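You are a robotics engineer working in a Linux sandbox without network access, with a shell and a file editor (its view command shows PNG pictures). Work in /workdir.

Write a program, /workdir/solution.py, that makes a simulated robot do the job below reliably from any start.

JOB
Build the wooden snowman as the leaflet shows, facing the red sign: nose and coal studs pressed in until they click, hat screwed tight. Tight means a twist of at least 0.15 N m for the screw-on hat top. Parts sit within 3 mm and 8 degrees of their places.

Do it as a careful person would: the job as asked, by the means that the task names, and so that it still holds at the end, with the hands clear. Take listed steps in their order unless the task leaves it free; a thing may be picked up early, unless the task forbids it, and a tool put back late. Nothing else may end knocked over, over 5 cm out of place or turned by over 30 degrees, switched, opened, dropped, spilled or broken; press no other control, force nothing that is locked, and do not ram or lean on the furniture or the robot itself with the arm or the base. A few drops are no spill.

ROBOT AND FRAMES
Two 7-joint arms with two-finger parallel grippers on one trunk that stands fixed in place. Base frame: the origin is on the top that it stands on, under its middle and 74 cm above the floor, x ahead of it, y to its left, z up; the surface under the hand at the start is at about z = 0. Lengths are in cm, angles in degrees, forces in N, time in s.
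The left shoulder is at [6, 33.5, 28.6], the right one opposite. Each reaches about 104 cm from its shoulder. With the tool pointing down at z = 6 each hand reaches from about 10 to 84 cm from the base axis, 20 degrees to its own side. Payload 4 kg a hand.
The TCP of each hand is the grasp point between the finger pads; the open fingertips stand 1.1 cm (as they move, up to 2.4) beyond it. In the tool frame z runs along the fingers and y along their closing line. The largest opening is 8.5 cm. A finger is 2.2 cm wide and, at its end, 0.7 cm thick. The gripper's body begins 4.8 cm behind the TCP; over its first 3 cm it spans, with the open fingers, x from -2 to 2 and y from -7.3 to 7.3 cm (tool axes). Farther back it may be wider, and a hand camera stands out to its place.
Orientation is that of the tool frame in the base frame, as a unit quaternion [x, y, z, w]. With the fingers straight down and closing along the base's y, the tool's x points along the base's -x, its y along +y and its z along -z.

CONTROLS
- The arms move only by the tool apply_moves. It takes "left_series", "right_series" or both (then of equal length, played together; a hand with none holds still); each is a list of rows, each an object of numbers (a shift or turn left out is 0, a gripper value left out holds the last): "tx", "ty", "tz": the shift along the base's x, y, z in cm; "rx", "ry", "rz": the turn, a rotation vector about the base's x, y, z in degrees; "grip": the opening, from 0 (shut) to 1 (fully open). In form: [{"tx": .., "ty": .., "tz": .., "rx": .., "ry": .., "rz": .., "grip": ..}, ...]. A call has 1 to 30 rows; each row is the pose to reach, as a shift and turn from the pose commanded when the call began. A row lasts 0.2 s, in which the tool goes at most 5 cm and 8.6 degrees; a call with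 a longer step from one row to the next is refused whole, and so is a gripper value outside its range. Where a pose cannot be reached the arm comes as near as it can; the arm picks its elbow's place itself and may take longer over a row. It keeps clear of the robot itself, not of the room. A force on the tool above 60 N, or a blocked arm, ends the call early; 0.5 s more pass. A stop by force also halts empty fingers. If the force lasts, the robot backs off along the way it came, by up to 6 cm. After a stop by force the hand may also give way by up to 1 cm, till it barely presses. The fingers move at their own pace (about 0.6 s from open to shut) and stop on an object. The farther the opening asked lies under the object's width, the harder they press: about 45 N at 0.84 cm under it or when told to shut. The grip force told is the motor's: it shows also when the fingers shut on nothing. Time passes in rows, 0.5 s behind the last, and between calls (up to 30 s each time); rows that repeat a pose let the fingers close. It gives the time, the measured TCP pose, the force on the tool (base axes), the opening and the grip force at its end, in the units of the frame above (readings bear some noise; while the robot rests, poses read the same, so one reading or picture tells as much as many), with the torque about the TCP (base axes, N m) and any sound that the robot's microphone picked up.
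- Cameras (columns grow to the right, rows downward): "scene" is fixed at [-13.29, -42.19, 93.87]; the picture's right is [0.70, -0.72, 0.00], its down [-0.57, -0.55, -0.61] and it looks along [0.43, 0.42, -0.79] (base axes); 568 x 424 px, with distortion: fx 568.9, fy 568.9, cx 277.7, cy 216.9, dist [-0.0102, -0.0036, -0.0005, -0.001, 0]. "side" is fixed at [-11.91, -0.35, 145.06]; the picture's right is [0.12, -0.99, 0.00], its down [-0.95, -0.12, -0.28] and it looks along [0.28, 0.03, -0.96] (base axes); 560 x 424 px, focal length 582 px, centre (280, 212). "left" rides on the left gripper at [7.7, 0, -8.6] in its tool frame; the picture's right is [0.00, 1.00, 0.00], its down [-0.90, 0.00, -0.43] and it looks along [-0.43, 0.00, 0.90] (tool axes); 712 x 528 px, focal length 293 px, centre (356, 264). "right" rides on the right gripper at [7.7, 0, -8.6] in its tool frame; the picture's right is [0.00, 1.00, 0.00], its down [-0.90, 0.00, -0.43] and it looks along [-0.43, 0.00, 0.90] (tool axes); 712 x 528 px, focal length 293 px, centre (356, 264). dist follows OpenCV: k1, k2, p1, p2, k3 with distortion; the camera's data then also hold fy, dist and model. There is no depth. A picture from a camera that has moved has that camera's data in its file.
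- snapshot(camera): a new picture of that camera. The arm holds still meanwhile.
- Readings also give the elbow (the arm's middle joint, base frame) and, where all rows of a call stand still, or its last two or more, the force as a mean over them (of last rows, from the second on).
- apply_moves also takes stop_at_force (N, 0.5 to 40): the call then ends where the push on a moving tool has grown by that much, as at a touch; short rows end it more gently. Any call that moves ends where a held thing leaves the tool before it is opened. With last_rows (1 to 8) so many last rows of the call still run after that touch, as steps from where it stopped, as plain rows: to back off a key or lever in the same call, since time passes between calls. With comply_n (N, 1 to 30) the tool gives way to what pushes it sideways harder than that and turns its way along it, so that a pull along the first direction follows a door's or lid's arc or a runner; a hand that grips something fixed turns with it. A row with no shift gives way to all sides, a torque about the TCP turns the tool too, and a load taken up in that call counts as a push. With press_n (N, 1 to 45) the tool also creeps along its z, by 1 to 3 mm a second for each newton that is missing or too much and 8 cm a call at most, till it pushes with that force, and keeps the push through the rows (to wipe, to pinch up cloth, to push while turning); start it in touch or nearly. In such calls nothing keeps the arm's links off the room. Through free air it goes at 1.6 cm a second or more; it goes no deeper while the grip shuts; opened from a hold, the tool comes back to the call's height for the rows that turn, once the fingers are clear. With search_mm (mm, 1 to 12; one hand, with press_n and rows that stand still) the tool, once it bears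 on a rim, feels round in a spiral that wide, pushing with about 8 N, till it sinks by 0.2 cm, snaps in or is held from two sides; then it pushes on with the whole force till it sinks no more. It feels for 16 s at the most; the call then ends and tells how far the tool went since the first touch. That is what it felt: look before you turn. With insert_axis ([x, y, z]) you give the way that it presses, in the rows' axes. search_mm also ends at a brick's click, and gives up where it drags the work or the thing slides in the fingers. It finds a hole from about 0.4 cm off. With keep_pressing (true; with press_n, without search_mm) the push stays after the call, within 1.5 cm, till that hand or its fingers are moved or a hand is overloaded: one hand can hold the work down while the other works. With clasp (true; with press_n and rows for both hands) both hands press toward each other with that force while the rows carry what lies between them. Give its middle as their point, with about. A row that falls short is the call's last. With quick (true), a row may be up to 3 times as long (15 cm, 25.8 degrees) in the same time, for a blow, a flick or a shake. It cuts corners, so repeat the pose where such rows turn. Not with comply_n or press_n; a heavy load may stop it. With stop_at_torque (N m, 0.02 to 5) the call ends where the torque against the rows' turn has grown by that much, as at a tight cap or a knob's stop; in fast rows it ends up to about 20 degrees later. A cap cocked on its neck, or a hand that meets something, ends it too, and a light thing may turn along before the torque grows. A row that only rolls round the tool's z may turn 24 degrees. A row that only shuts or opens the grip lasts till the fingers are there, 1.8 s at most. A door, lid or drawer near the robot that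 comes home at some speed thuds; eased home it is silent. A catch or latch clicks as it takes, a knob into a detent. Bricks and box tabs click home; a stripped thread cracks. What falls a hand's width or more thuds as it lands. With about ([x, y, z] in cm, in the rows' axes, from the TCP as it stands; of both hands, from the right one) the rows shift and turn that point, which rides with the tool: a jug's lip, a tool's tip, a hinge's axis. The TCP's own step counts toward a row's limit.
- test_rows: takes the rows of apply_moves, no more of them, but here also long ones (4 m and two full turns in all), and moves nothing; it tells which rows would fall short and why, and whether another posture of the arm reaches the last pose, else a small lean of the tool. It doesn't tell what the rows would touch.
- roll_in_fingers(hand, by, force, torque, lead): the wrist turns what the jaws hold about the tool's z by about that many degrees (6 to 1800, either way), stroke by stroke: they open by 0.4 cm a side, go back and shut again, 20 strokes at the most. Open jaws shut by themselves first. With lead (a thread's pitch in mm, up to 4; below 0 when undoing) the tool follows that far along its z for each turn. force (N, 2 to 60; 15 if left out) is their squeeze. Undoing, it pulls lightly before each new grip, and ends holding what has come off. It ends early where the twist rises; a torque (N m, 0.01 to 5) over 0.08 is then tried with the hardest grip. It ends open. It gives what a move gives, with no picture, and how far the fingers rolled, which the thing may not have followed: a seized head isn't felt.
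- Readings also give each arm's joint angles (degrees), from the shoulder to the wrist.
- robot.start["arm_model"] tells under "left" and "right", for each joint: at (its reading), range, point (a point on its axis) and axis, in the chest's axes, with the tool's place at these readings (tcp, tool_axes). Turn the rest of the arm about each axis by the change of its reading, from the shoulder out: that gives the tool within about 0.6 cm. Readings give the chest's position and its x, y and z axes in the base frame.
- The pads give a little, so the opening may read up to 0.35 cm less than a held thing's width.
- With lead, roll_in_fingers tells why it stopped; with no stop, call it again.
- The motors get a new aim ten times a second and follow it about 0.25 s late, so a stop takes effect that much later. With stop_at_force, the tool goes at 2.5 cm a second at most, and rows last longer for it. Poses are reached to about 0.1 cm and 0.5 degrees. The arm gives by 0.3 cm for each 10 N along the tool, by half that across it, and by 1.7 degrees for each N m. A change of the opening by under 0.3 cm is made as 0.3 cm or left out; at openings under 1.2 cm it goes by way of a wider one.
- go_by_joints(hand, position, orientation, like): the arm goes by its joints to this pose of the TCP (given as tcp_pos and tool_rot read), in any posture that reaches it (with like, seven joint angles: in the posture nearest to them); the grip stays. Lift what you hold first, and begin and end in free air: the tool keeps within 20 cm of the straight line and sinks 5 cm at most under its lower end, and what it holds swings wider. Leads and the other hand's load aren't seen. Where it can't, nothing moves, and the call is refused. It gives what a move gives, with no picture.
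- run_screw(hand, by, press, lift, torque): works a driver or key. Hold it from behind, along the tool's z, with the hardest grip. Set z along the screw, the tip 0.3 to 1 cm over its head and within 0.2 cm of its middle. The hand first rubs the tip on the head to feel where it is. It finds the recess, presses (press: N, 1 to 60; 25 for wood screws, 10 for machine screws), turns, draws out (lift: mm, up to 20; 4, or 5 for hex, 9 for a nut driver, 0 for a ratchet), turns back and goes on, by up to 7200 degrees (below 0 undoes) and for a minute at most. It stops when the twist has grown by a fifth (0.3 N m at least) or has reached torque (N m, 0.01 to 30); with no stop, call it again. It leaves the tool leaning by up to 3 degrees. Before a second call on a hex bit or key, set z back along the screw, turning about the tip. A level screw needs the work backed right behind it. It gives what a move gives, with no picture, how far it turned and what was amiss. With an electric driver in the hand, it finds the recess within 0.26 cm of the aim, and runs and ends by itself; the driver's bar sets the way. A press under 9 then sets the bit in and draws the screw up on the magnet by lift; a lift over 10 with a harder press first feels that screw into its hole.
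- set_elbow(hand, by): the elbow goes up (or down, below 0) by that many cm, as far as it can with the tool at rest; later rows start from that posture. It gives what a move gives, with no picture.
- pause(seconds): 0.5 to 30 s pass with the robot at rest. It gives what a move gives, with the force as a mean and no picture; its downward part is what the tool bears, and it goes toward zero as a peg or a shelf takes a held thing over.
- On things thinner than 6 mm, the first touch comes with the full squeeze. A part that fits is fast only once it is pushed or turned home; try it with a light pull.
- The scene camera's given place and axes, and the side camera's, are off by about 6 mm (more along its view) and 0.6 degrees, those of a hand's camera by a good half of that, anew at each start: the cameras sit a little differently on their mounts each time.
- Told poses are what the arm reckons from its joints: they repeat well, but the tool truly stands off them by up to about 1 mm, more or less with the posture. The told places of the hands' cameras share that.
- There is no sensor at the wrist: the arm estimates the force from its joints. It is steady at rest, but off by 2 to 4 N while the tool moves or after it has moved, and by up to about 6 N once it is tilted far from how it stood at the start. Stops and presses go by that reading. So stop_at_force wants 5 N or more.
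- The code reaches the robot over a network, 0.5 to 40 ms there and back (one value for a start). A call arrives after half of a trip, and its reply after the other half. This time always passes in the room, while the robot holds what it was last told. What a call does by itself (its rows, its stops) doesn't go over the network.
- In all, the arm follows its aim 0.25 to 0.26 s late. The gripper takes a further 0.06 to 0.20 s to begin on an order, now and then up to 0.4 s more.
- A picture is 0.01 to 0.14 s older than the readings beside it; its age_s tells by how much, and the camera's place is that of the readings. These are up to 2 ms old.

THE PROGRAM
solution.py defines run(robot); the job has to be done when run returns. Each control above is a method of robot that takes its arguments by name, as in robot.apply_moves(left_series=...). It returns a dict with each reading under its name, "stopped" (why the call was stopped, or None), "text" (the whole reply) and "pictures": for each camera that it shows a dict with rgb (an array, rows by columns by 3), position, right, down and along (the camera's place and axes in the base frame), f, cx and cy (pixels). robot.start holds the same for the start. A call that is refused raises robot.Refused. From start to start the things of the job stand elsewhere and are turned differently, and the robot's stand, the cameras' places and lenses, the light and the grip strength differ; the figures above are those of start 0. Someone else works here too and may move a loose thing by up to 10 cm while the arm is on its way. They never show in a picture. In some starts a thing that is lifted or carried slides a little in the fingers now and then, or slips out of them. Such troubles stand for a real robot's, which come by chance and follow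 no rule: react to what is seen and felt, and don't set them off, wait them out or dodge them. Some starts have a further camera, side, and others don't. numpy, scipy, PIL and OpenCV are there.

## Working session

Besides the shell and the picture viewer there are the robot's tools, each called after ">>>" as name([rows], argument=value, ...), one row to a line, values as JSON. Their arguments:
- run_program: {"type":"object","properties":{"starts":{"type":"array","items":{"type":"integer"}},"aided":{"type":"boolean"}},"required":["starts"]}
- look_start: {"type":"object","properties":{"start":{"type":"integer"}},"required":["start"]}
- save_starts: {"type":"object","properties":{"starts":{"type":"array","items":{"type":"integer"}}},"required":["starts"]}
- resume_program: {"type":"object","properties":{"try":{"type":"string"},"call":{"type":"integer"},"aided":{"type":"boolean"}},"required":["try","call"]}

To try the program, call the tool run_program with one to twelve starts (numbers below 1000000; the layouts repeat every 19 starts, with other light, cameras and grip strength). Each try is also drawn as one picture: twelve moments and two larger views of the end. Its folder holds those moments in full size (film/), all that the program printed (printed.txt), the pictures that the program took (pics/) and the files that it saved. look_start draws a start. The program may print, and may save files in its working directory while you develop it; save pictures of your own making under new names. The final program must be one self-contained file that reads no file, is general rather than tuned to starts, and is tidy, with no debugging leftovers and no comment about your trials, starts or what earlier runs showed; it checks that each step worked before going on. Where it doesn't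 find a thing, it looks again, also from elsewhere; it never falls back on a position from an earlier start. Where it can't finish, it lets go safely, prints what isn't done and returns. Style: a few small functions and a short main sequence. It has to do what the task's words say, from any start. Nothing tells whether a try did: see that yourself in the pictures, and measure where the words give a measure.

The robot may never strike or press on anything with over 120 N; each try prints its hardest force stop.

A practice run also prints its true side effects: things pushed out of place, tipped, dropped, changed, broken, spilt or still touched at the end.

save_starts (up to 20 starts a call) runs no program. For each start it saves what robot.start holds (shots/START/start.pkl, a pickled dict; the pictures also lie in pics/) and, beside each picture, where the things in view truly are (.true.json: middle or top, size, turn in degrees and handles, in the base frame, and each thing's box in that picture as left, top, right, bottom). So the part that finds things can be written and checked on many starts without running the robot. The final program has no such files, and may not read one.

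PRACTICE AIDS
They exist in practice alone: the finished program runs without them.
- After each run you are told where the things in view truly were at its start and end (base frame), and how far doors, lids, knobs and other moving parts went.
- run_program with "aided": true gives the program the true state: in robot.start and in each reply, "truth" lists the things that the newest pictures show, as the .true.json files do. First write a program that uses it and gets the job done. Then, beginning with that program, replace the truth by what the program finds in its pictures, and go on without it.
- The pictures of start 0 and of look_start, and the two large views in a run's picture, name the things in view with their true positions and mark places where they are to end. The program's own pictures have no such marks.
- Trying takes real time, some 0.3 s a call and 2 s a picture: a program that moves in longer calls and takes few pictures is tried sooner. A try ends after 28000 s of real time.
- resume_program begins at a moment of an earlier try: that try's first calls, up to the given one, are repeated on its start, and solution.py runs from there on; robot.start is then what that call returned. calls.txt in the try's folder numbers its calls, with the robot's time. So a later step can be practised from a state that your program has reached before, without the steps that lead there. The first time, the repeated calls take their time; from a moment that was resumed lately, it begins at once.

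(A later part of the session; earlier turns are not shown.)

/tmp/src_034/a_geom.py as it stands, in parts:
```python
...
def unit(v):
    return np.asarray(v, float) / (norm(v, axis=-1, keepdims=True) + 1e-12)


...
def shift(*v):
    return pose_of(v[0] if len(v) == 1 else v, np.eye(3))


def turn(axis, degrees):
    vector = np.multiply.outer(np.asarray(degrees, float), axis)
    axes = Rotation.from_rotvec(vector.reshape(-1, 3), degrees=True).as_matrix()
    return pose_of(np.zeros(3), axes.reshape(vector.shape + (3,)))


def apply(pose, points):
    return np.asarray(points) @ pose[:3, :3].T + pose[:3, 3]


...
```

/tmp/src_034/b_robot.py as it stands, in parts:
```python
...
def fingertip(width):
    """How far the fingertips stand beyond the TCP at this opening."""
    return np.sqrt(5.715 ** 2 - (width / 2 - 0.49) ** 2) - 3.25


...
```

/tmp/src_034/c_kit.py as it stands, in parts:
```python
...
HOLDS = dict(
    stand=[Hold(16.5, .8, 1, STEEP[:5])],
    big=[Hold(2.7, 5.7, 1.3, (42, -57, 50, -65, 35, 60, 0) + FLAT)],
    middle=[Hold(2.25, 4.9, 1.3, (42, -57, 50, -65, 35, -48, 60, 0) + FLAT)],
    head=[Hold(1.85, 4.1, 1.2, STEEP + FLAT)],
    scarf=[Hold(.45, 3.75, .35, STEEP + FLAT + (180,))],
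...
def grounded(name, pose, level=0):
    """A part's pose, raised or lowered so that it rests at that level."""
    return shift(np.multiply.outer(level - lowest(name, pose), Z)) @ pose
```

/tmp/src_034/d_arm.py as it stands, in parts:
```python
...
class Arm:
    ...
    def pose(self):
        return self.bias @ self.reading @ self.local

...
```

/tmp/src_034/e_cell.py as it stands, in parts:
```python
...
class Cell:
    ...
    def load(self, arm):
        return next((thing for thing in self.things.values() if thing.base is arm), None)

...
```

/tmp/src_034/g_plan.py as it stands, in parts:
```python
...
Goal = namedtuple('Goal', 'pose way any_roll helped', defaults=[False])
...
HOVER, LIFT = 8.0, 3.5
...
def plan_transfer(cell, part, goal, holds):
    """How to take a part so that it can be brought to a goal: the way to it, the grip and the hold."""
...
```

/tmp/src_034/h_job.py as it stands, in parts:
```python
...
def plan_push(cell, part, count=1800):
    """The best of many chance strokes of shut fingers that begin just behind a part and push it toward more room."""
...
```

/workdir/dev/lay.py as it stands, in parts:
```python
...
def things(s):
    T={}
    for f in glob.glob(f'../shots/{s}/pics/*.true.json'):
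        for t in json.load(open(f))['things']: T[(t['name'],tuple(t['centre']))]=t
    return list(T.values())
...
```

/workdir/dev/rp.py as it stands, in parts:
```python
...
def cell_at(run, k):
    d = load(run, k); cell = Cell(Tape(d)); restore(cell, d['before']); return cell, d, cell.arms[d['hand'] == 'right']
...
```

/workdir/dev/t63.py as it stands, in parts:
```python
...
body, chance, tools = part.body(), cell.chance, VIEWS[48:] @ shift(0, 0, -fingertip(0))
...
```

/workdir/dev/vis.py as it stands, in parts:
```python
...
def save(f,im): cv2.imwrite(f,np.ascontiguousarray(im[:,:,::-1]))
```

>>> run_program(starts=[440,441,442,443,444,445,446,447,448,449,450,451], aided=false)

```text
start 440: the program ran to its end; ended at 2726 s after 1390 calls; force stops 0; side effects: none; picture: runs/034_start440/film.png
truly, at the start (base frame, cm): snowman stand middle [19.6, 0.6, 9.3], turned -72.0 degrees; big snowball middle [16.4, 17.8, 2.7], turned -34.0 degrees; middle snowball middle [23.7, 28.6, 2.3], turned -128.0 degrees; snowman head middle [30.3, 14.6, 1.9], turned -105.0 degrees; knitted scarf ring middle [31.6, 27.3, 0.5], turned 85.0 degrees; top hat brim middle [16.3, -18.1, 0.6], turned -72.0 degrees; twig arm middle [43.2, -1.3, 3.5], turned -9.0 degrees; twig arm middle [42.5, -6.2, 3.5], turned -9.0 degrees; little fir tree middle [37.9, -25.0, 3.6], turned -4.0 degrees; toy broom middle [40.8, -17.1, 4.8], turned -99.0 degrees; screw-on hat top middle [23.1, -19.0, 1.2], turned -68.0 degrees; carrot nose middle [40.9, 18.9, 0.6], turned 127.0 degrees; coal stud middle [19.7, -12.1, 0.7], turned -115.0 degrees; coal stud middle [29.0, -23.6, 0.7], turned 76.0 degrees; snowman leaflet middle [59.4, 10.5, 13.3], turned -85.0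 degrees; peg board middle [39.3, -8.8, 0.9], turned -99.0 degrees
truly, at the end (base frame, cm): snowman stand middle [31.6, 14.1, 9.3], turned -71.0 degrees; big snowball middle [31.7, 14.1, 4.5], turned -71.0 degrees; middle snowball middle [31.6, 14.1, 9.4], turned -68.0 degrees; snowman head middle [31.7, 14.2, 14.4], turned -68.0 degrees; knitted scarf ring middle [31.6, 14.1, 12.1], turned -126.0 degrees; top hat brim middle [31.7, 14.2, 16.8], turned -43.0 degrees; twig arm middle [32.9, 10.9, 11.7], turned 23.0 degrees; twig arm middle [30.3, 17.3, 11.7], turned 10.0 degrees; little fir tree middle [30.5, 19.1, 4.2], turned -42.0 degrees; toy broom middle [31.8, 8.9, 4.9], turned -81.0 degrees; screw-on hat top middle [31.6, 14.1, 18.6], turned 177.0 degrees; carrot nose middle [29.0, 13.1, 14.4], turned -68.0 degrees; coal stud middle [29.0, 13.2, 4.5], turned -71.0 degrees; coal stud middle [29.4, 13.2, 9.4], turned -68.0 degrees
big: the part slipped out of the fingers
big: the part slipped out of the fingers
big: not where it should be: stud1
big: not where it should be: stud1
big: not where it should be: stud1
big: not where it should be: stud1
tree: the tree did not go in
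tree: the tree did not go in
tree: not where it should be: tree
the snowman is built

start 441: the program ran to its end; ended at 1816 s after 930 calls; force stops 0; side effects: none; picture: runs/034_start441/film.png
truly, at the start (base frame, cm): snowman stand middle [23.0, 13.0, 9.3], turned -85.0 degrees; big snowball middle [13.6, 26.4, 2.7], turned -88.0 degrees; middle snowball middle [26.8, 35.5, 2.3], turned -144.0 degrees; snowman head middle [38.2, 22.8, 1.9], turned -41.0 degrees; knitted scarf ring middle [40.7, 36.8, 0.5], turned 88.0 degrees; top hat brim middle [37.8, -2.9, 0.6], turned 92.0 degrees; twig arm middle [29.7, -7.1, 3.5], turned -4.0 degrees; twig arm middle [29.4, -12.1, 3.5], turned -4.0 degrees; little fir tree middle [10.9, 8.5, 3.6], turned 0.0 degrees; toy broom middle [28.7, -23.0, 4.8], turned -94.0 degrees; screw-on hat top middle [31.1, -29.9, 1.2], turned -29.0 degrees; carrot nose middle [38.0, 4.9, 0.6], turned 25.0 degrees; coal stud middle [38.0, 12.1, 0.7], turned 117.0 degrees; coal stud middle [15.5, -12.8, 0.7], turned -56.0 degrees; snowman leaflet middle [56.3, 9.1, 13.3], turned -89.0 degrees; peg board middle [26.4, -14.9, 0.9], turned -94.0 degrees
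truly, at the end (base frame, cm): snowman stand middle [28.1, 14.0, 9.3], turned -70.0 degrees; big snowball middle [28.2, 14.0, 4.5], turned -70.0 degrees; middle snowball middle [28.2, 14.0, 9.4], turned -70.0 degrees; snowman head middle [28.1, 13.9, 14.4], turned -70.0 degrees; knitted scarf ring middle [28.1, 13.9, 12.1], turned 12.0 degrees; top hat brim middle [28.1, 14.0, 16.8], turned 141.0 degrees; twig arm middle [29.3, 10.7, 11.7], turned 173.0 degrees; twig arm middle [26.9, 17.2, 11.7], turned -108.0 degrees; little fir tree middle [27.0, 18.9, 4.2], turned 117.0 degrees; toy broom middle [28.3, 8.7, 4.9], turned -156.0 degrees; screw-on hat top middle [28.1, 14.0, 18.6], turned 40.0 degrees; carrot nose middle [25.4, 12.9, 14.4], turned -70.0 degrees; coal stud middle [25.5, 13.0, 4.5], turned -70.0 degrees; coal stud middle [25.9, 13.2, 9.4], turned -70.0 degrees; carousel pillar middle [37.5, -76.0, 7.1], turned -90.0 degrees
stand: the fingers missed the stand
the snowman is built

start 442: the program ran to its end; ended at 1957 s after 990 calls; force stops 0; side effects: none; picture: runs/034_start442/film.png
truly, at the start (base frame, cm): snowman stand middle [21.4, -6.1, 9.3], turned 4.0 degrees; big snowball middle [17.0, 7.6, 2.7], turned -72.0 degrees; middle snowball middle [31.9, 20.1, 2.3], turned -88.0 degrees; snowman head middle [21.8, 16.6, 1.9], turned -67.0 degrees; knitted scarf ring middle [12.0, 23.5, 0.5], turned -151.0 degrees; top hat brim middle [21.5, -36.2, 0.6], turned 115.0 degrees; twig arm middle [38.2, -18.8, 3.5], turned -5.0 degrees; twig arm middle [37.7, -23.7, 3.5], turned -5.0 degrees; little fir tree middle [33.3, 9.9, 3.6], turned 34.0 degrees; toy broom middle [36.7, -34.7, 4.8], turned -95.0 degrees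; screw-on hat top middle [55.0, -28.9, 1.2], turned 162.0 degrees; carrot nose middle [23.0, -25.3, 0.6], turned -1.0 degrees; coal stud middle [32.6, -44.4, 0.7], turned -55.0 degrees; coal stud middle [22.3, -18.5, 0.7], turned -132.0 degrees; snowman leaflet middle [55.5, 2.0, 13.3], turned -85.0 degrees; peg board middle [34.7, -26.5, 0.9], turned -95.0 degrees
truly, at the end (base frame, cm): snowman stand middle [32.1, 6.8, 9.3], turned -69.0 degrees; big snowball middle [32.1, 6.9, 4.5], turned -70.0 degrees; middle snowball middle [32.1, 6.8, 9.4], turned -69.0 degrees; snowman head middle [32.1, 6.8, 14.4], turned -69.0 degrees; knitted scarf ring middle [32.0, 6.8, 12.1], turned 170.0 degrees; top hat brim middle [32.1, 6.8, 16.8], turned 74.0 degrees; twig arm middle [33.3, 3.6, 11.7], turned -32.0 degrees; twig arm middle [30.7, 10.0, 11.7], turned -130.0 degrees; little fir tree middle [30.8, 11.8, 4.2], turned -9.0 degrees; toy broom middle [32.3, 1.6, 4.9], turned -37.0 degrees; screw-on hat top middle [32.1, 6.8, 18.6], turned 113.0 degrees; carrot nose middle [29.4, 5.8, 14.4], turned -69.0 degrees; coal stud middle [29.5, 5.9, 4.5], turned -70.0 degrees; coal stud middle [29.8, 5.9, 9.4], turned -69.0 degrees
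stand: not where it should be: tree
middle: the part slipped out of the fingers
the snowman is built

start 443: the program ran to its end; ended at 2042 s after 1036 calls; force stops 0; side effects: none; picture: runs/034_start443/film.png
truly, at the start (base frame, cm): snowman stand middle [6.8, 16.1, 9.3], turned -153.0 degrees; big snowball middle [17.1, 32.0, 2.7], turned -55.0 degrees; snowman head middle [33.6, 31.0, 1.9], turned -46.0 degrees; knitted scarf ring middle [39.2, 41.5, 0.5], turned 19.0 degrees; top hat brim middle [8.7, -2.7, 0.6], turned -71.0 degrees; twig arm middle [33.7, 4.5, 3.5], turned 2.0 degrees; twig arm middle [33.8, -0.5, 3.5], turned 2.0 degrees; little fir tree middle [27.5, 23.8, 3.6], turned 161.0 degrees; toy broom middle [34.2, -11.5, 4.8], turned -88.0 degrees; screw-on hat top middle [20.4, -4.1, 1.2], turned 84.0 degrees; carrot nose middle [21.8, 14.2, 0.6], turned 136.0 degrees; coal stud middle [32.8, 24.4, 0.7], turned 53.0 degrees; coal stud middle [31.2, 12.6, 0.7], turned 61.0 degrees; snowman leaflet middle [54.3, 13.5, 13.3], turned -88.0 degrees; peg board middle [31.1, -3.6, 0.9], turned -88.0 degrees; wood paint pot middle [58.5, 58.6, 3.1], turned -65.0 degrees
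truly, at the end (base frame, cm): snowman stand middle [32.0, 19.2, 9.3], turned -71.0 degrees; big snowball middle [32.0, 19.1, 4.5], turned -73.0 degrees; middle snowball middle [32.0, 19.1, 9.4], turned -71.0 degrees; snowman head middle [32.0, 19.2, 14.4], turned -71.0 degrees; knitted scarf ring middle [32.0, 19.1, 12.1], turned 31.0 degrees; top hat brim middle [32.0, 19.2, 16.8], turned -104.0 degrees; twig arm middle [33.1, 15.8, 11.7], turned -145.0 degrees; twig arm middle [30.8, 22.4, 11.7], turned -10.0 degrees; little fir tree middle [30.9, 24.2, 4.2], turned 158.0 degrees; toy broom middle [32.1, 13.9, 4.9], turned -84.0 degrees; screw-on hat top middle [32.0, 19.2, 18.6], turned 78.0 degrees; carrot nose middle [29.3, 18.2, 14.4], turned -71.0 degrees; coal stud middle [29.7, 18.3, 9.4], turned -71.0 degrees; coal stud middle [29.3, 18.3, 4.5], turned -73.0 degrees; carousel pillar middle [37.5, -66.0, 7.1], turned -90.0 degrees; carousel pillar middle [37.5, -70.7, 7.1], turned -90.0 degrees
stud2: the stud has shifted in the fingers
stud2: not where it should be: stud2
the snowman is built

start 444: the program ran to its end; ended at 1772 s after 895 calls; force stops 0; side effects: none; picture: runs/034_start444/film.png
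truly, at the start (base frame, cm): snowman stand middle [18.6, 2.2, 9.3], turned -85.0 degrees; big snowball middle [23.0, 22.1, 2.7], turned -85.0 degrees; middle snowball middle [40.9, 28.1, 2.3], turned -89.0 degrees; snowman head middle [33.5, 26.4, 1.9], turned -48.0 degrees; knitted scarf ring middle [39.5, 9.6, 0.5], turned 0.0 degrees; top hat brim middle [34.1, -3.6, 0.6], turned -168.0 degrees; twig arm middle [40.7, -12.5, 3.5], turned -15.0 degrees; twig arm middle [39.4, -17.4, 3.5], turned -15.0 degrees; little fir tree middle [42.2, 15.0, 3.6], turned -84.0 degrees; toy broom middle [36.6, -28.0, 4.8], turned -105.0 degrees; screw-on hat top middle [15.0, -13.8, 1.2], turned 142.0 degrees; carrot nose middle [37.7, 3.7, 0.6], turned 107.0 degrees; coal stud middle [32.5, 3.2, 0.7], turned -21.0 degrees; coal stud middle [21.3, -11.1, 0.7], turned -140.0 degrees; peg board middle [36.0, -19.6, 0.9], turned -105.0 degrees; snowman leaflet middle [57.9, 8.1, 13.3], turned -91.0 degrees
truly, at the end (base frame, cm): snowman stand middle [34.1, 14.1, 9.3], turned -70.0 degrees; big snowball middle [34.1, 14.1, 4.5], turned -69.0 degrees; middle snowball middle [34.2, 14.1, 9.4], turned -71.0 degrees; snowman head middle [34.2, 14.1, 14.4], turned -71.0 degrees; knitted scarf ring middle [34.1, 14.1, 12.1], turned -109.0 degrees; top hat brim middle [34.1, 14.1, 16.8], turned 144.0 degrees; twig arm middle [35.3, 10.8, 11.7], turned -132.0 degrees; twig arm middle [33.0, 17.4, 11.7], turned -112.0 degrees; little fir tree middle [33.0, 19.1, 4.2], turned -147.0 degrees; toy broom middle [34.3, 8.9, 4.9], turned 154.0 degrees; screw-on hat top middle [34.1, 14.1, 18.6], turned -18.0 degrees; carrot nose middle [31.4, 13.1, 14.4], turned -71.0 degrees; coal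 stud middle [31.5, 13.1, 4.5], turned -69.0 degrees; coal stud middle [31.9, 13.3, 9.4], turned -71.0 degrees
middle: the middle did not go in
scarf: the fingers missed the scarf
the snowman is built

start 445: the program ran to its end; ended at 2152 s after 1070 calls; force stops 0; side effects: none; picture: runs/034_start445/film.png
truly, at the start (base frame, cm): snowman stand middle [13.6, 10.9, 9.3], turned 84.0 degrees; big snowball middle [19.7, 25.6, 2.7], turned -45.0 degrees; middle snowball middle [21.7, 34.7, 2.3], turned -80.0 degrees; snowman head middle [29.8, 26.5, 1.9], turned -45.0 degrees; knitted scarf ring middle [28.2, 5.7, 0.5], turned 17.0 degrees; top hat brim middle [21.3, -2.6, 0.6], turned 24.0 degrees; twig arm middle [35.3, -3.5, 3.5], turned 8.0 degrees; twig arm middle [36.0, -8.5, 3.5], turned 8.0 degrees; little fir tree middle [40.3, 4.3, 3.6], turned 155.0 degrees; toy broom middle [37.5, -19.4, 4.8], turned -82.0 degrees; screw-on hat top middle [7.5, -13.7, 1.2], turned 120.0 degrees; carrot nose middle [39.5, 11.3, 0.6], turned 70.0 degrees; coal stud middle [13.4, -4.8, 0.7], turned -81.0 degrees; coal stud middle [31.5, 11.2, 0.7], turned -36.0 degrees; snowman leaflet middle [55.0, 14.4, 13.3], turned -87.0 degrees; peg board middle [33.6, -11.8, 0.9], turned -82.0 degrees
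truly, at the end (base frame, cm): snowman stand middle [31.8, 17.9, 9.3], turned -70.0 degrees; big snowball middle [31.8, 17.9, 4.5], turned -70.0 degrees; middle snowball middle [31.8, 18.0, 9.4], turned -71.0 degrees; snowman head middle [31.8, 18.0, 14.4], turned -72.0 degrees; knitted scarf ring middle [31.7, 17.9, 12.1], turned 89.0 degrees; top hat brim middle [31.7, 18.0, 16.8], turned -115.0 degrees; twig arm middle [32.8, 14.7, 11.7], turned -15.0 degrees; twig arm middle [30.6, 21.2, 11.7], turned 41.0 degrees; little fir tree middle [30.6, 22.9, 4.2], turned 168.0 degrees; toy broom middle [31.9, 12.7, 4.9], turned -70.0 degrees; screw-on hat top middle [31.8, 17.9, 18.6], turned -180.0 degrees; carrot nose middle [29.0, 17.0, 14.4], turned -72.0 degrees; coal stud middle [29.1, 17.0, 4.5], turned -71.0 degrees; coal stud middle [29.4, 17.2, 9.4], turned -71.0 degrees; carousel pillar middle [37.5, -76.0, 7.1], turned -90.0 degrees
brim: the fingers missed the brim
the snowman is built

start 446: the program ran to its end; ended at 1583 s after 815 calls; force stops 0; side effects: none; picture: runs/034_start446/film.png
truly, at the start (base frame, cm): snowman stand middle [33.0, 7.1, 9.3], turned -174.0 degrees; big snowball middle [18.5, 11.8, 2.7], turned -85.0 degrees; middle snowball middle [20.2, 25.7, 2.3], turned -126.0 degrees; snowman head middle [36.9, 24.7, 1.9], turned -54.0 degrees; knitted scarf ring middle [44.5, 33.6, 0.5], turned -110.0 degrees; top hat brim middle [16.6, 4.2, 0.6], turned -78.0 degrees; twig arm middle [44.7, -9.8, 3.5], turned 0.0 degrees; twig arm middle [44.8, -14.8, 3.5], turned 0.0 degrees; little fir tree middle [30.4, -19.2, 3.6], turned -26.0 degrees; toy broom middle [44.8, -25.8, 4.8], turned -90.0 degrees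; screw-on hat top middle [16.0, -10.0, 1.2], turned 15.0 degrees; carrot nose middle [28.1, -5.5, 0.6], turned 95.0 degrees; coal stud middle [33.9, -32.3, 0.7], turned -142.0 degrees; coal stud middle [43.9, -4.3, 0.7], turned -58.0 degrees; peg board middle [42.0, -17.8, 0.9], turned -90.0 degrees; snowman leaflet middle [61.1, 4.2, 13.3], turned -91.0 degrees
truly, at the end (base frame, cm): snowman stand middle [31.9, 13.2, 9.3], turned -70.0 degrees; big snowball middle [32.0, 13.2, 4.5], turned -71.0 degrees; middle snowball middle [32.0, 13.3, 9.4], turned -70.0 degrees; snowman head middle [31.9, 13.2, 14.4], turned -72.0 degrees; knitted scarf ring middle [31.9, 13.2, 12.1], turned -179.0 degrees; top hat brim middle [31.9, 13.2, 16.8], turned -48.0 degrees; twig arm middle [33.1, 10.0, 11.8], turned -52.0 degrees; twig arm middle [30.7, 16.5, 11.7], turned -56.0 degrees; little fir tree middle [30.7, 18.2, 4.2], turned 138.0 degrees; toy broom middle [32.1, 8.0, 4.9], turned -32.0 degrees; screw-on hat top middle [31.9, 13.2, 18.6], turned -10.0 degrees; carrot nose middle [29.2, 12.3, 14.4], turned -72.0 degrees; coal stud middle [29.7, 12.4, 9.4], turned -70.0 degrees; coal stud middle [29.3, 12.3, 4.5], turned -71.0 degrees
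the snowman is built

start 447: the program ran to its end; ended at 1713 s after 716 calls; force stops 0; side effects: none; picture: runs/034_start447/film.png
truly, at the start (base frame, cm): snowman stand middle [26.9, 13.1, 9.3], turned -4.0 degrees; big snowball middle [21.5, 27.3, 2.7], turned -83.0 degrees; middle snowball middle [29.7, 33.8, 2.3], turned -95.0 degrees; snowman head middle [32.3, 25.4, 1.9], turned -62.0 degrees; knitted scarf ring middle [12.5, 26.1, 0.5], turned -7.0 degrees; top hat brim middle [10.1, -1.6, 0.6], turned -41.0 degrees; twig arm middle [35.4, -6.3, 3.5], turned -4.0 degrees; twig arm middle [35.1, -11.3, 3.5], turned -4.0 degrees; little fir tree middle [17.9, -19.5, 3.6], turned 63.0 degrees; toy broom middle [34.3, -22.3, 4.8], turned -94.0 degrees; screw-on hat top middle [8.0, 8.8, 1.2], turned -165.0 degrees; carrot nose middle [46.7, -17.1, 0.6], turned -128.0 degrees; coal stud middle [37.0, 6.7, 0.7], turned -63.0 degrees; coal stud middle [17.2, 15.6, 0.7], turned 95.0 degrees; snowman leaflet middle [52.9, 18.8, 13.3], turned -96.0 degrees; peg board middle [32.1, -14.1, 0.9], turned -94.0 degrees
truly, at the end (base frame, cm): snowman stand middle [28.8, 12.8, 9.3], turned -70.0 degrees; big snowball middle [28.8, 12.8, 4.5], turned -69.0 degrees; middle snowball middle [28.8, 12.8, 9.4], turned -72.0 degrees; snowman head middle [28.8, 12.9, 14.4], turned -71.0 degrees; knitted scarf ring middle [28.8, 12.8, 12.1], turned -13.0 degrees; top hat brim middle [28.8, 12.8, 16.8], turned 2.0 degrees; twig arm middle [35.4, -6.3, 3.5], turned -4.0 degrees; twig arm middle [35.1, -11.3, 3.5], turned -4.0 degrees; little fir tree middle [17.9, -19.5, 3.6], turned 63.0 degrees; toy broom middle [34.3, -22.3, 4.8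], turned -94.0 degrees; screw-on hat top middle [28.8, 12.8, 18.6], turned 124.0 degrees; carrot nose middle [46.7, -17.1, 0.6], turned -128.0 degrees; coal stud middle [42.1, 10.1, 0.7], turned 140.0 degrees; coal stud middle [26.1, 11.8, 4.5], turned -69.0 degrees; carousel pillar middle [37.5, -76.0, 7.1], turned -90.0 degrees
middle: not where it should be: brim
stud2: the stud could not be gripped as it lay
stud2: the stud could not be gripped as it lay
stud2: the stud could not be gripped as it lay
stud2: the stud could not be gripped as it lay
stud2: the stud could not be gripped as it lay
stud2: the stud could not be gripped as it lay
stud2: the stud could not be gripped as it lay
stud2: the stud could not be gripped as it lay
not done: stud2, nose, broom, tree, twig1, twig2

start 448: the program ran to its end; ended at 1709 s after 881 calls; force stops 0; side effects: none; picture: runs/034_start448/film.png
truly, at the start (base frame, cm): snowman stand middle [22.6, 11.4, 9.3], turned 20.0 degrees; big snowball middle [20.0, 26.3, 2.7], turned -92.0 degrees; middle snowball middle [19.8, 35.1, 2.3], turned -94.0 degrees; snowman head middle [43.8, 28.2, 1.9], turned -68.0 degrees; knitted scarf ring middle [45.0, 11.1, 0.5], turned 12.0 degrees; top hat brim middle [38.6, 19.4, 0.6], turned 14.0 degrees; twig arm middle [42.4, -5.7, 3.5], turned -3.0 degrees; twig arm middle [42.1, -10.7, 3.5], turned -3.0 degrees; little fir tree middle [37.1, 2.4, 3.6], turned -158.0 degrees; toy broom middle [41.5, -21.7, 4.8], turned -93.0 degrees; screw-on hat top middle [38.5, 10.8, 1.2], turned -83.0 degrees; carrot nose middle [17.0, -12.2, 0.6], turned 127.0 degrees; coal stud middle [20.1, 0.4, 0.7], turned 0.0 degrees; coal stud middle [40.4, -29.8, 0.7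], turned 7.0 degrees; peg board middle [39.1, -13.5, 0.9], turned -93.0 degrees; snowman leaflet middle [60.9, 10.2, 13.3], turned -88.0 degrees
truly, at the end (base frame, cm): snowman stand middle [26.2, 14.0, 9.3], turned -70.0 degrees; big snowball middle [26.3, 14.0, 4.5], turned -70.0 degrees; middle snowball middle [26.2, 14.0, 9.4], turned -69.0 degrees; snowman head middle [26.3, 14.0, 14.4], turned -71.0 degrees; knitted scarf ring middle [26.2, 14.0, 12.1], turned 16.0 degrees; top hat brim middle [26.2, 14.0, 16.8], turned -57.0 degrees; twig arm middle [27.4, 10.7, 11.7], turned -6.0 degrees; twig arm middle [25.0, 17.3, 11.7], turned -32.0 degrees; little fir tree middle [25.1, 19.0, 4.2], turned 26.0 degrees; toy broom middle [26.4, 8.8, 4.9], turned 53.0 degrees; screw-on hat top middle [26.2, 14.0, 18.6], turned 17.0 degrees; carrot nose middle [23.5, 13.1, 14.4], turned -71.0 degrees; coal stud middle [23.6, 13.1, 4.5], turned -70.0 degrees; coal stud middle [24.0, 13.2, 9.4], turned -69.0 degrees
the snowman is built

start 449: the program ran to its end; ended at 1774 s after 908 calls; force stops 0; side effects: none; picture: runs/034_start449/film.png
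truly, at the start (base frame, cm): snowman stand middle [23.6, -4.3, 9.3], turned -55.0 degrees; big snowball middle [27.8, 11.9, 2.7], turned -86.0 degrees; middle snowball middle [27.5, 21.2, 2.3], turned -108.0 degrees; snowman head middle [43.7, 10.0, 1.9], turned -92.0 degrees; knitted scarf ring middle [38.3, -8.7, 0.5], turned -78.0 degrees; top hat brim middle [20.7, -24.4, 0.6], turned -45.0 degrees; twig arm middle [44.7, -17.0, 3.5], turned 2.0 degrees; twig arm middle [44.8, -22.0, 3.5], turned 2.0 degrees; little fir tree middle [31.4, -21.9, 3.6], turned 41.0 degrees; toy broom middle [45.1, -33.0, 4.8], turned -88.0 degrees; screw-on hat top middle [57.0, -29.8, 1.2], turned 130.0 degrees; carrot nose middle [21.8, -33.1, 0.6], turned 150.0 degrees; coal stud middle [40.0, -2.9, 0.7], turned -48.0 degrees; coal stud middle [46.5, -1.5, 0.7], turned 51.0 degrees; snowman leaflet middle [60.7, -0.9, 13.3], turned -94.0 degrees; peg board middle [42.1, -25.1, 0.9], turned -88.0 degrees
truly, at the end (base frame, cm): snowman stand middle [32.0, 5.8, 9.3], turned -69.0 degrees; big snowball middle [32.0, 5.8, 4.5], turned -70.0 degrees; middle snowball middle [32.0, 5.8, 9.4], turned -70.0 degrees; snowman head middle [32.0, 5.8, 14.4], turned -69.0 degrees; knitted scarf ring middle [31.9, 5.8, 12.1], turned -12.0 degrees; top hat brim middle [32.0, 5.8, 16.8], turned -92.0 degrees; twig arm middle [33.2, 2.6, 11.7], turned -108.0 degrees; twig arm middle [30.8, 9.1, 11.7], turned -15.0 degrees; little fir tree middle [30.7, 10.8, 4.2], turned 77.0 degrees; toy broom middle [32.2, 0.6, 4.9], turned 0.0 degrees; screw-on hat top middle [32.0, 5.8, 18.6], turned 84.0 degrees; carrot nose middle [29.3, 4.8, 14.4], turned -69.0 degrees; coal stud middle [29.3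, 4.9, 4.5], turned -70.0 degrees; coal stud middle [29.7, 5.0, 9.4], turned -70.0 degrees
the snowman is built

start 450: the program ran to its end; ended at 1849 s after 955 calls; force stops 0; side effects: none; picture: runs/034_start450/film.png
truly, at the start (base frame, cm): snowman stand middle [23.3, 14.0, 9.3], turned -89.0 degrees; big snowball middle [37.6, 17.7, 2.7], turned -91.0 degrees; middle snowball middle [20.7, 35.3, 2.3], turned -114.0 degrees; snowman head middle [39.2, 26.5, 1.9], turned -80.0 degrees; knitted scarf ring middle [11.7, 43.7, 0.5], turned 91.0 degrees; top hat brim middle [24.9, -2.3, 0.6], turned 18.0 degrees; twig arm middle [41.0, 1.1, 3.5], turned -4.0 degrees; twig arm middle [40.7, -3.9, 3.5], turned -4.0 degrees; little fir tree middle [22.3, -13.5, 3.6], turned 8.0 degrees; toy broom middle [39.9, -14.9, 4.8], turned -94.0 degrees; screw-on hat top middle [41.2, 7.9, 1.2], turned -15.0 degrees; carrot nose middle [28.4, -10.2, 0.6], turned 50.0 degrees; coal stud middle [45.2, 17.6, 0.7], turned 154.0 degrees; coal stud middle [18.5, -3.5, 0.7], turned 28.0 degrees; peg board middle [37.7, -6.7, 0.9], turned -94.0 degrees; snowman leaflet middle [59.1, 13.2, 13.3], turned -87.0 degrees
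truly, at the end (base frame, cm): snowman stand middle [32.0, 16.4, 9.3], turned -73.0 degrees; big snowball middle [32.1, 16.4, 4.5], turned -74.0 degrees; middle snowball middle [32.0, 16.4, 9.4], turned -73.0 degrees; snowman head middle [32.0, 16.4, 14.4], turned -76.0 degrees; knitted scarf ring middle [32.0, 16.3, 12.1], turned 84.0 degrees; top hat brim middle [32.0, 16.4, 16.8], turned 57.0 degrees; twig arm middle [32.9, 13.1, 11.7], turned -131.0 degrees; twig arm middle [30.9, 19.7, 11.7], turned -112.0 degrees; little fir tree middle [31.1, 21.4, 4.2], turned 27.0 degrees; toy broom middle [31.9, 11.1, 4.9], turned 141.0 degrees; screw-on hat top middle [32.0, 16.4, 18.6], turned -76.0 degrees; carrot nose middle [29.2, 15.7, 14.4], turned -76.0 degrees; coal stud middle [29.6, 15.7, 9.4], turned -73.0 degrees; coal stud middle [29.3, 15.6, 4.5], turned -74.0 degrees
big: the part slipped out of the fingers
nose: the nose did not click
nose: the nose did not click
the snowman is built

start 451: the program ran to its end; ended at 1842 s after 958 calls; force stops 0; side effects: none; picture: runs/034_start451/film.png
truly, at the start (base frame, cm): snowman stand middle [26.3, -1.4, 9.3], turned -88.0 degrees; big snowball middle [22.7, 12.4, 2.7], turned -61.0 degrees; middle snowball middle [28.6, 28.9, 2.3], turned -132.0 degrees; snowman head middle [34.4, 14.3, 1.9], turned -81.0 degrees; knitted scarf ring middle [13.6, 17.1, 0.5], turned 60.0 degrees; top hat brim middle [0.1, -20.7, 0.6], turned -86.0 degrees; twig arm middle [35.2, -16.2, 3.5], turned 6.0 degrees; twig arm middle [35.7, -21.2, 3.5], turned 6.0 degrees; little fir tree middle [46.3, -34.5, 3.6], turned 61.0 degrees; toy broom middle [36.9, -32.1, 4.8], turned -84.0 degrees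; screw-on hat top middle [37.6, -3.0, 1.2], turned -11.0 degrees; carrot nose middle [11.1, -6.8, 0.6], turned 144.0 degrees; coal stud middle [10.9, -19.4, 0.7], turned 117.0 degrees; coal stud middle [21.5, -11.4, 0.7], turned -28.0 degrees; snowman leaflet middle [54.6, 9.9, 13.3], turned -97.0 degrees; peg board middle [33.2, -24.4, 0.9], turned -84.0 degrees
truly, at the end (base frame, cm): snowman stand middle [32.0, 14.6, 9.3], turned -81.0 degrees; big snowball middle [32.0, 14.7, 4.5], turned -79.0 degrees; middle snowball middle [32.0, 14.7, 9.4], turned -79.0 degrees; snowman head middle [32.0, 14.7, 14.4], turned -79.0 degrees; knitted scarf ring middle [31.9, 14.6, 12.1], turned 92.0 degrees; top hat brim middle [31.9, 14.7, 16.8], turned -75.0 degrees; twig arm middle [32.7, 11.3, 11.7], turned -140.0 degrees; twig arm middle [31.3, 18.1, 11.7], turned -80.0 degrees; little fir tree middle [31.8, 19.8, 4.2], turned 57.0 degrees; toy broom middle [31.1, 9.4, 4.9], turned -134.0 degrees; screw-on hat top middle [32.0, 14.6, 18.6], turned 106.0 degrees; carrot nose middle [29.1, 14.1, 14.4], turned 101.0 degrees; coal stud middle [29.6, 14.2, 9.4], turned -79.0 degrees; coal stud middle [29.2, 14.1, 4.5], turned -79.0 degrees
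brim: the part slipped out of the fingers
hat: not where it should be: nose
the snowman is built
```

```bash
cd /workdir/runs/034_start447; ls; ls pics | wc -l; tail -n 215 calls.txt | cut -c1-150 | awk 'NR%1==0' | grep -v go_by | head -120
```

```text
calls.txt
film
film.png
pics
printed.txt
solution.py
254
504 1114.3 s snapshot
505 1117.2 s apply_moves
506 1120.7 s apply_moves
507 1122.0 s apply_moves
513 1137.0 s snapshot
516 1143.3 s snapshot
521 1161.3 s snapshot
530 1183.0 s snapshot
535 1191.3 s snapshot
538 1195.6 s snapshot
541 1216.4 s snapshot
542 1219.2 s apply_moves
543 1222.5 s apply_moves
544 1223.8 s apply_moves
556 1248.6 s snapshot
559 1264.0 s apply_moves
560 1264.0 s snapshot
561 1276.0 s apply_moves
566 1282.3 s snapshot
567 1285.0 s apply_moves
568 1288.5 s apply_moves
569 1289.8 s apply_moves
572 1302.5 s apply_moves
573 1302.5 s snapshot
579 1318.9 s snapshot
580 1331.7 s apply_moves
585 1339.5 s snapshot
586 1342.2 s apply_moves
587 1344.0 s apply_moves
588 1345.3 s apply_moves
594 1354.8 s snapshot
599 1370.6 s snapshot
602 1374.8 s snapshot
609 1393.5 s snapshot
612 1399.2 s snapshot
617 1408.7 s snapshot
622 1438.7 s snapshot
623 1441.5 s apply_moves
624 1443.5 s apply_moves
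625 1444.8 s apply_moves
630 1453.8 s apply_moves
631 1453.8 s snapshot
634 1459.6 s snapshot
635 1480.9 s apply_moves
645 1503.0 s snapshot
646 1505.7 s apply_moves
647 1507.1 s apply_moves
648 1508.4 s apply_moves
655 1531.0 s snapshot
663 1545.1 s snapshot
667 1583.0 s snapshot
668 1585.7 s apply_moves
669 1589.1 s apply_moves
670 1590.5 s apply_moves
676 1603.9 s snapshot
679 1612.2 s snapshot
684 1619.6 s snapshot
693 1643.9 s snapshot
696 1648.0 s snapshot
701 1664.4 s snapshot
708 1696.4 s snapshot
709 1699.1 s apply_moves
710 1702.6 s apply_moves
711 1703.9 s apply_moves
```

View /workdir/runs/034_start447/film.png

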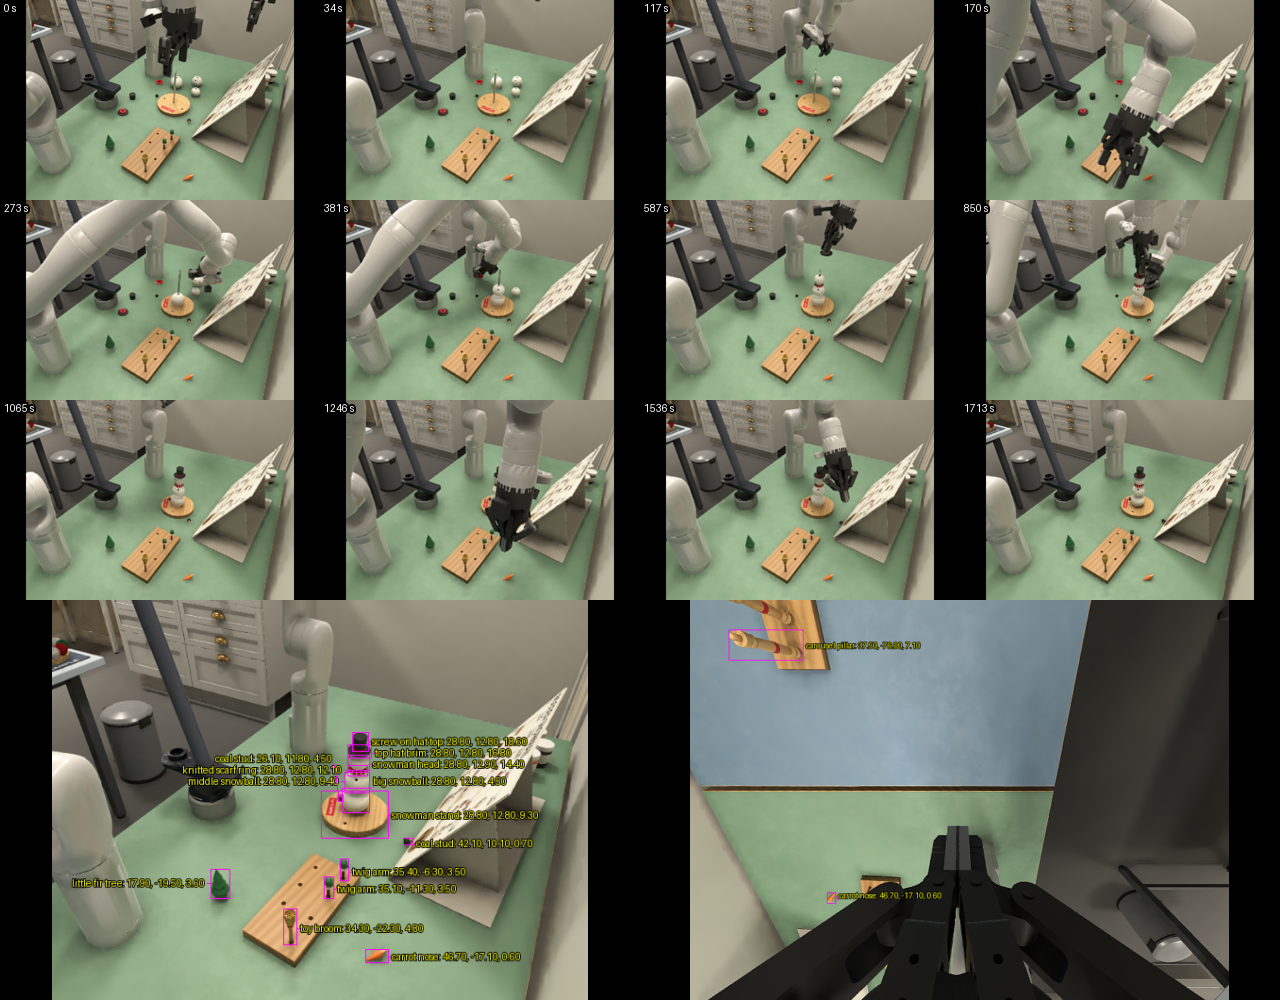

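```bash
cd /workdir/dev; export OMP_NUM_THREADS=1; sed -n '80,200p' dry.py; ls ../shots | tr '\n' ' '; python dry.py 10 | tail -3; grep -n '>>\|!!' /tmp/dry_10.txt | tr '\n' ';' | cut -c1-1500; grep -l . ../runs/*/log.txt | sed 's/.*runs.//; s/.log.txt//' | awk -F_start '$2%19==10' | tr '\n' ' '
```

```text
        f = Fake(lay); print('== layout', lay); MOST_STEPS = 60; MOST_SETBACKS = 4
        try: run(f)
        except Trouble as e: print('FATAL', e)
        L = open(LOGFILE).read()
        print('   sim %.0f cpu %.0f' % (f.t, time.time() - t0), 'aside', dict(Counter(l.split()[-1] for l in L.split('\n') if l.startswith('>> set_aside'))), 'unreach', L.count('UNREACH'), 'trees', L.count('tree search'), 'pics', L.count('snap '), 'high', [l.split()[2] + l.split()[1] for l in L.split('\n') if l.startswith('LOADED') and float(l.split()[1]) > 28])
0 1 10 11 12 13 14 15 16 17 18 2 3 4 5 6 7 8 9 stud2: the stud could not be gripped as it lay
the snowman is built
   sim 1050 cpu 71 aside {'stand': 1, 'stud2': 1} unreach 0 trees 2 pics 150 high ['head29']
1:>> search stand;2:>> survey;35:>> set_up stand;36:>> set_aside stand;38:>> take stand;55:>> put_down stand;67:>> fetch big;68:>> face big;83:>> take big;99:>> insert big;129:>> face big;141:>> fetch middle;142:>> face middle;148:>> take middle;159:>> insert middle;187:>> face middle;198:>> fetch scarf;200:>> take scarf;215:>> insert scarf;244:>> fetch head;245:>> face head;257:>> take head;268:>> insert head;295:>> face head;302:>> fetch brim;304:>> take brim;315:>> insert brim;343:>> fetch hat;345:>> take hat;360:>> insert hat;394:>> hold_stand;413:>> screw_tight hat;424:>> hold_stand;444:>> fetch stud1;447:>> take stud1;458:>> insert stud1;483:>> hold_stand;498:>> click_in stud1;520:>> fetch stud2;522:>> set_aside stud2;557:>>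 nudge stud2;570:!! set_aside the stud could not be gripped as it lay;572:>> search stud2;573:>> survey;604:>> fetch stud2;606:>> take stud2;623:>> insert stud2;654:>> hold_stand;669:>> click_in stud2;686:>> fetch nose;688:>> take nose;701:>> insert nose;725:>> hold_stand;740:>> click_in nose;759:>> fetch broom;761:>> take broom;772:>> insert broom;801:>> fetch tree;803:>> take tree;818:>> insert tree;851:>> fetch twig1;853:>> take twig1;870:>> insert twig1;894:>> hold_stand;909:>> fetch twig2;911:>> take twig2;930:>> insert twig2;957:>> hold_stand;972:>> inspect stand;1006:>> clear_away;
009_start105 017_start105 021_start200 026_start314 027_start314 029_start409 032_start428 
```

```bash
cd /workdir/dev; export OMP_NUM_THREADS=1; grep -A1 'nudge stud2\|way to get at' /tmp/dry_10.txt | head; grep -n '>> nudge\|>> fetch stud2' ../runs/032_start428/log.txt ../runs/029_start409/log.txt | head; grep -n -A8 '>> fetch stud2' ../runs/032_start428/log.txt | cut -c1-200 | head -30; grep 'look [0-9]* \w* stud1' ../runs/032_start428/log.txt; ls ../runs/034_start447/pics | tail -64 | grep png | tr '\n' ' '; cat vis.py | head -30
```

```text
>> nudge stud2
   way to get at the stud right 1.05 z [ 0.13  0.22 -0.97] x [0.48 0.84 0.26]
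[333] 620s apply r [30.57  6.97  7.26] F [0 0 0] w 0.0 [ 21  57   0 120  90 -66  -3]    
../runs/032_start428/log.txt:768:>> fetch stud2
../runs/032_start428/log.txt:815:>> fetch stud2
../runs/029_start409/log.txt:715:>> fetch stud2
768:>> fetch stud2
769-   plan stud2 [37.25  5.98  0.76] [27.1  12.32  9.42] None 0.1s
770->> set_aside stud2
771-   plan stud2 [14.3  -7.55  0.75] [27.1  12.32  9.42] ('right', 0.6, 'h', 2.3, 'tilt 90', 'cam', 'high') 0.4s
772-   plan stud2 [37.25  5.98  0.76] [14.3  -7.55  0.75] ('left', 0.5, 'h', 1.5, 'tilt 120', 'cam', 'high') 0.5s
773->> take stud2
774-   way to the stud left 0.5 z [-0.22  0.44 -0.87] x [-0.39  0.78  0.49]
775-[477] 1084s go_by r [30.94  4.17 19.28] F [-1.2  4.2  2.6] w 8.53 [ 17  38   0 125  98 -68 -19] dq 0   
776-[478] 1086s go_by r [46.66  2.25 28.75] F [-1.2  2.   1.7] w 8.53 [  0  20 -23 124  78 -36 -26] dq 0   
--
815:>> fetch stud2
816-   plan stud2 [14.21 -7.57  0.66] [27.16 12.29  9.42] ('right', 0.46, 'h', 2.3, 'tilt 91', 'cam', 'high') 0.5s
817->> take stud2
818-   way to the stud right 0.46 z [-0. -0. -1.] x [ 0.74  0.67 -0.  ]
819-[510] 1151s go_by l [33.5   2.64 18.41] F [-0.6  0.7  0.2] w 2.16 [ 47  22  -1 104   0  54  87] dq 0   
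820-[511] 1153s go_by l [42.68 18.33 22.63] F [-0.1 -0.2  1.5] w 2.16 [ 22  17   1 103  -1  61  69] dq 1   
821-[512] 1155s go_by l [43.48 35.77 26.77] F [ 0.7 -0.3  0.7] w 2.16 [ -4  12   0 101   0  68  49] dq 0   
822-[513] 1157s go_by l [36.45 50.7  30.66] F [ 0.7 -0.3  0.8] w 2.16 [-29   7   2  99   0  74  31] dq 1   
823-[514] 1159s go_by l [24.03 60.03 34.45] F [ 1.1 -0.6  1. ] w 2.16 [-50   2   7  98   0  80  12] dq 7   
[414] look 76 right stud1
[453] look 83 right stud1
[467] look 84 right stud1
[476] look 85 right stud1
569_right.png 574_right.png 584_left.png 589_left.png 592_left.png 595_left.png 611_right.png 615_right.png 621_right.png 628_right.png 635_right.png 641_right.png 650_right.png 655_right.png 658_right.png 666_left.png 669_left.png 674_left.png 679_left.png 688_left.png 692_left.png 703_left.png 713_left.png 722_left.png 726_left.png 735_left.png 738_left.png 744_left.png 753_right.png 756_right.png 761_right.png 768_left.png import cv2,numpy as np,json
def load(f):
    f=f[:-4] if f.endswith('.png') else f
    c=json.load(open(f+'.json')); c={k:(np.array(v) if isinstance(v,list) else v) for k,v in c.items()}
    c['rgb']=cv2.imread(f+'.png')[:,:,::-1].copy(); return c
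def proj(c,P):
    d=np.asarray(P)-c['position']; z=d@c['along']
    return np.stack([c['cx']+c['f']*(d@c['right'])/z,c['cy']+c['f']*(d@c['down'])/z],-1)
def rect(c,o,u,v,ur,vr,s=30,grid=1,gamma=1):
    U,V=np.meshgrid(np.arange(ur[0]*s,ur[1]*s)/s,np.arange(vr[1]*s,vr[0]*s,-1)/s)
    P=np.array(o)+U[...,None]*np.array(u)+V[...,None]*np.array(v)
    m=proj(c,P).astype(np.float32)-.5
    im=cv2.remap(c['rgb'],m[...,0],m[...,1],cv2.INTER_CUBIC)
    im=(255*(im/255.)**gamma).astype(np.uint8); g=im.copy()
    if grid:
        for a in np.arange(np.ceil(ur[0]),ur[1],grid):
            x=int(round((a-ur[0])*s)); cv2.line(g,(x,0),(x,g.shape[0]),(255,255,0) if a%5==0 else (0,255,255),1)
            if a%1==0: cv2.putText(im,'%d'%a,(x+1,12),0,.4,(255,0,0),1);cv2.putText(g,'%d'%a,(x+1,12),0,.4,(255,0,0),1)
        for a in np.arange(np.ceil(vr[0]),vr[1],grid):
            y=int(round((vr[1]-a)*s)); cv2.line(g,(0,y),(g.shape[1],y),(255,255,0) if a%5==0 else (0,255,255),1)
            if a%1==0: cv2.putText(im,'%d'%a,(1,y-1),0,.4,(255,0,0),1);cv2.putText(g,'%d'%a,(1,y-1),0,.4,(255,0,0),1)
        im=cv2.addWeighted(im,.65,g,.35,0)
    return im
def save(f,im): cv2.imwrite(f,np.ascontiguousarray(im[:,:,::-1]))
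```

```bash
cd /workdir/dev; export OMP_NUM_THREADS=1; cat > t65.py <<'E'
import rp
from rp import *
rp.log=lambda *a:None
cell,d,arm=cell_at('032:428',85)
for a in cell.arms: a.way_out=None; a.course=[]
print({n:t.pose[:3,3].round(1).tolist() for n,t in cell.things.items() if t.base is None})
st=cell.things['stand']; st.local=shift(28.8,12.8,0)@turn(Z,200); cell.site=st.local
part=cell.things['stud2']
def setp(x,y,yaw): part.local=grounded('stud2',shift(x,y,0)@turn(Z,yaw)@turn(Y,90)@shift(-1*Z))
def can(): return plan_transfer(cell,part,Goal(shift(20,-5,0)@shift(-part.pose[:3,3]*(X+Y))@part.pose,LIFT*Z,True),HOLDS['stud'])
if sys.argv[1]=='map':
  for y in range(24,-4,-3):
    row=''
    for x in range(33,44,2):
        if norm([x-28.8,y-12.8])<8: row+='   .'; continue
        n=0
        for yaw in range(0,360,60):
            setp(x,y,yaw); n+=can() is not None
        row+='%4d'%n
    print('%3d'%y,row,flush=True)
else:
  for seed in range(int(sys.argv[2])):
    cell.chance=np.random.default_rng(seed); setp(37,6.7,117); out=''
    for i in range(6):
        if can(): out+=' OK'; break
        w=plan_push(cell,part)
        if not w: out+=' none'; continue
        tip=apply(w.path[-1],fingertip(0)*Z); way=unit(w.path[-1][:3,3]-apply(w.path[0],4*Z)); p=tip+1.6*way
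        setp(p[0],p[1],cell.chance.uniform(0,360)); out+=' %s(%.0f,%.0f)'%(w.arm.hand[0],p[0],p[1])
    print(out,flush=True)
E
(python t65.py map > /tmp/map.txt &  python t65.py push 4; wait); cat /tmp/map.txt
```

```text
{'stand': [28.7, 13.0, 0.0], 'board': [32.0, -14.0, -0.0], 'leaflet': [44.6, 20.3, 0.0], 'tree': [17.9, -19.4, 0.0], 'broom': [34.2, -22.1, 0.4], 'twig1': [35.4, -6.2, 0.4], 'twig2': [35.0, -11.2, 0.4], 'nose': [47.6, -15.6, 1.1], 'stud2': [37.2, 6.0, 0.8]}
 OK
 OK
 OK
 OK
{'stand': [28.7, 13.0, 0.0], 'board': [32.0, -14.0, -0.0], 'leaflet': [44.6, 20.3, 0.0], 'tree': [17.9, -19.4, 0.0], 'broom': [34.2, -22.1, 0.4], 'twig1': [35.4, -6.2, 0.4], 'twig2': [35.0, -11.2, 0.4], 'nose': [47.6, -15.6, 1.1], 'stud2': [37.2, 6.0, 0.8]}
 24    6   6   6   6   6   1
 21    1   6   6   6   6   1
 18    .   1   2   6   5   1
 15    .   .   1   5   5   1
 12    .   .   1   4   2   1
  9    .   .   2   6   2   1
  6    .   2   5   2   1   0
  3    6   6   5   3   1   0
  0    6   4   4   0   1   0
 -3    0   0   0   0   1   0
```

```bash
cd /workdir/dev; export OMP_NUM_THREADS=1; cat > t66.py <<'E'
import sys,glob,os,numpy as np,cv2,vis
run=sys.argv[1]; calls=list(map(int,sys.argv[3:]))
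snaps=[int(l.split()[0]) for l in open(run+'/calls.txt') if 'snapshot' in l]
f=sorted((x for x in glob.glob(run+'/pics/*.png') if not os.path.basename(x).startswith('000')),key=lambda x:int(os.path.basename(x).split('_')[0]))
print(len(snaps),len(f))
ims=[]
for c in calls:
    p=vis.load(f[snaps.index(c)]); print(c,os.path.basename(f[snaps.index(c)]),p['position'],p['along'])
    im=cv2.resize(p['rgb'],None,fx=.6,fy=.6,interpolation=cv2.INTER_AREA); cv2.putText(im,str(c),(4,18),0,.6,(255,255,0),2); ims.append(im)
ims+=[ims[0]*0]*(-len(ims)%3)
vis.save(sys.argv[2],np.vstack([np.hstack(ims[i:i+3]) for i in range(0,len(ims),3)]))
E
python t66.py ../runs/034_start447 /tmp/a.png 504 541 566 585 622 645 667 708
```

```text
123 123
504 556_right.png [30.29 -2.72 10.06] [ 0.4154  0.7116 -0.5667]
541 595_left.png [20.2  -1.63  9.83] [ 0.8257  0.003  -0.5641]
566 621_right.png [42.29  0.55 17.01] [-0.1789  0.0443 -0.9829]
585 641_right.png [41.07 11.95 17.64] [ 0.0434 -0.0673 -0.9968]
622 679_left.png [37.04  1.85 16.91] [ 0.2346  0.2362 -0.943 ]
645 703_left.png [40.87 11.55 17.57] [ 0.0348 -0.0676 -0.9971]
667 726_left.png [37.72  1.42 17.04] [ 0.236   0.2372 -0.9424]
708 768_left.png [37.02 30.62  6.05] [ 0.242  -0.9118 -0.332 ]
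```

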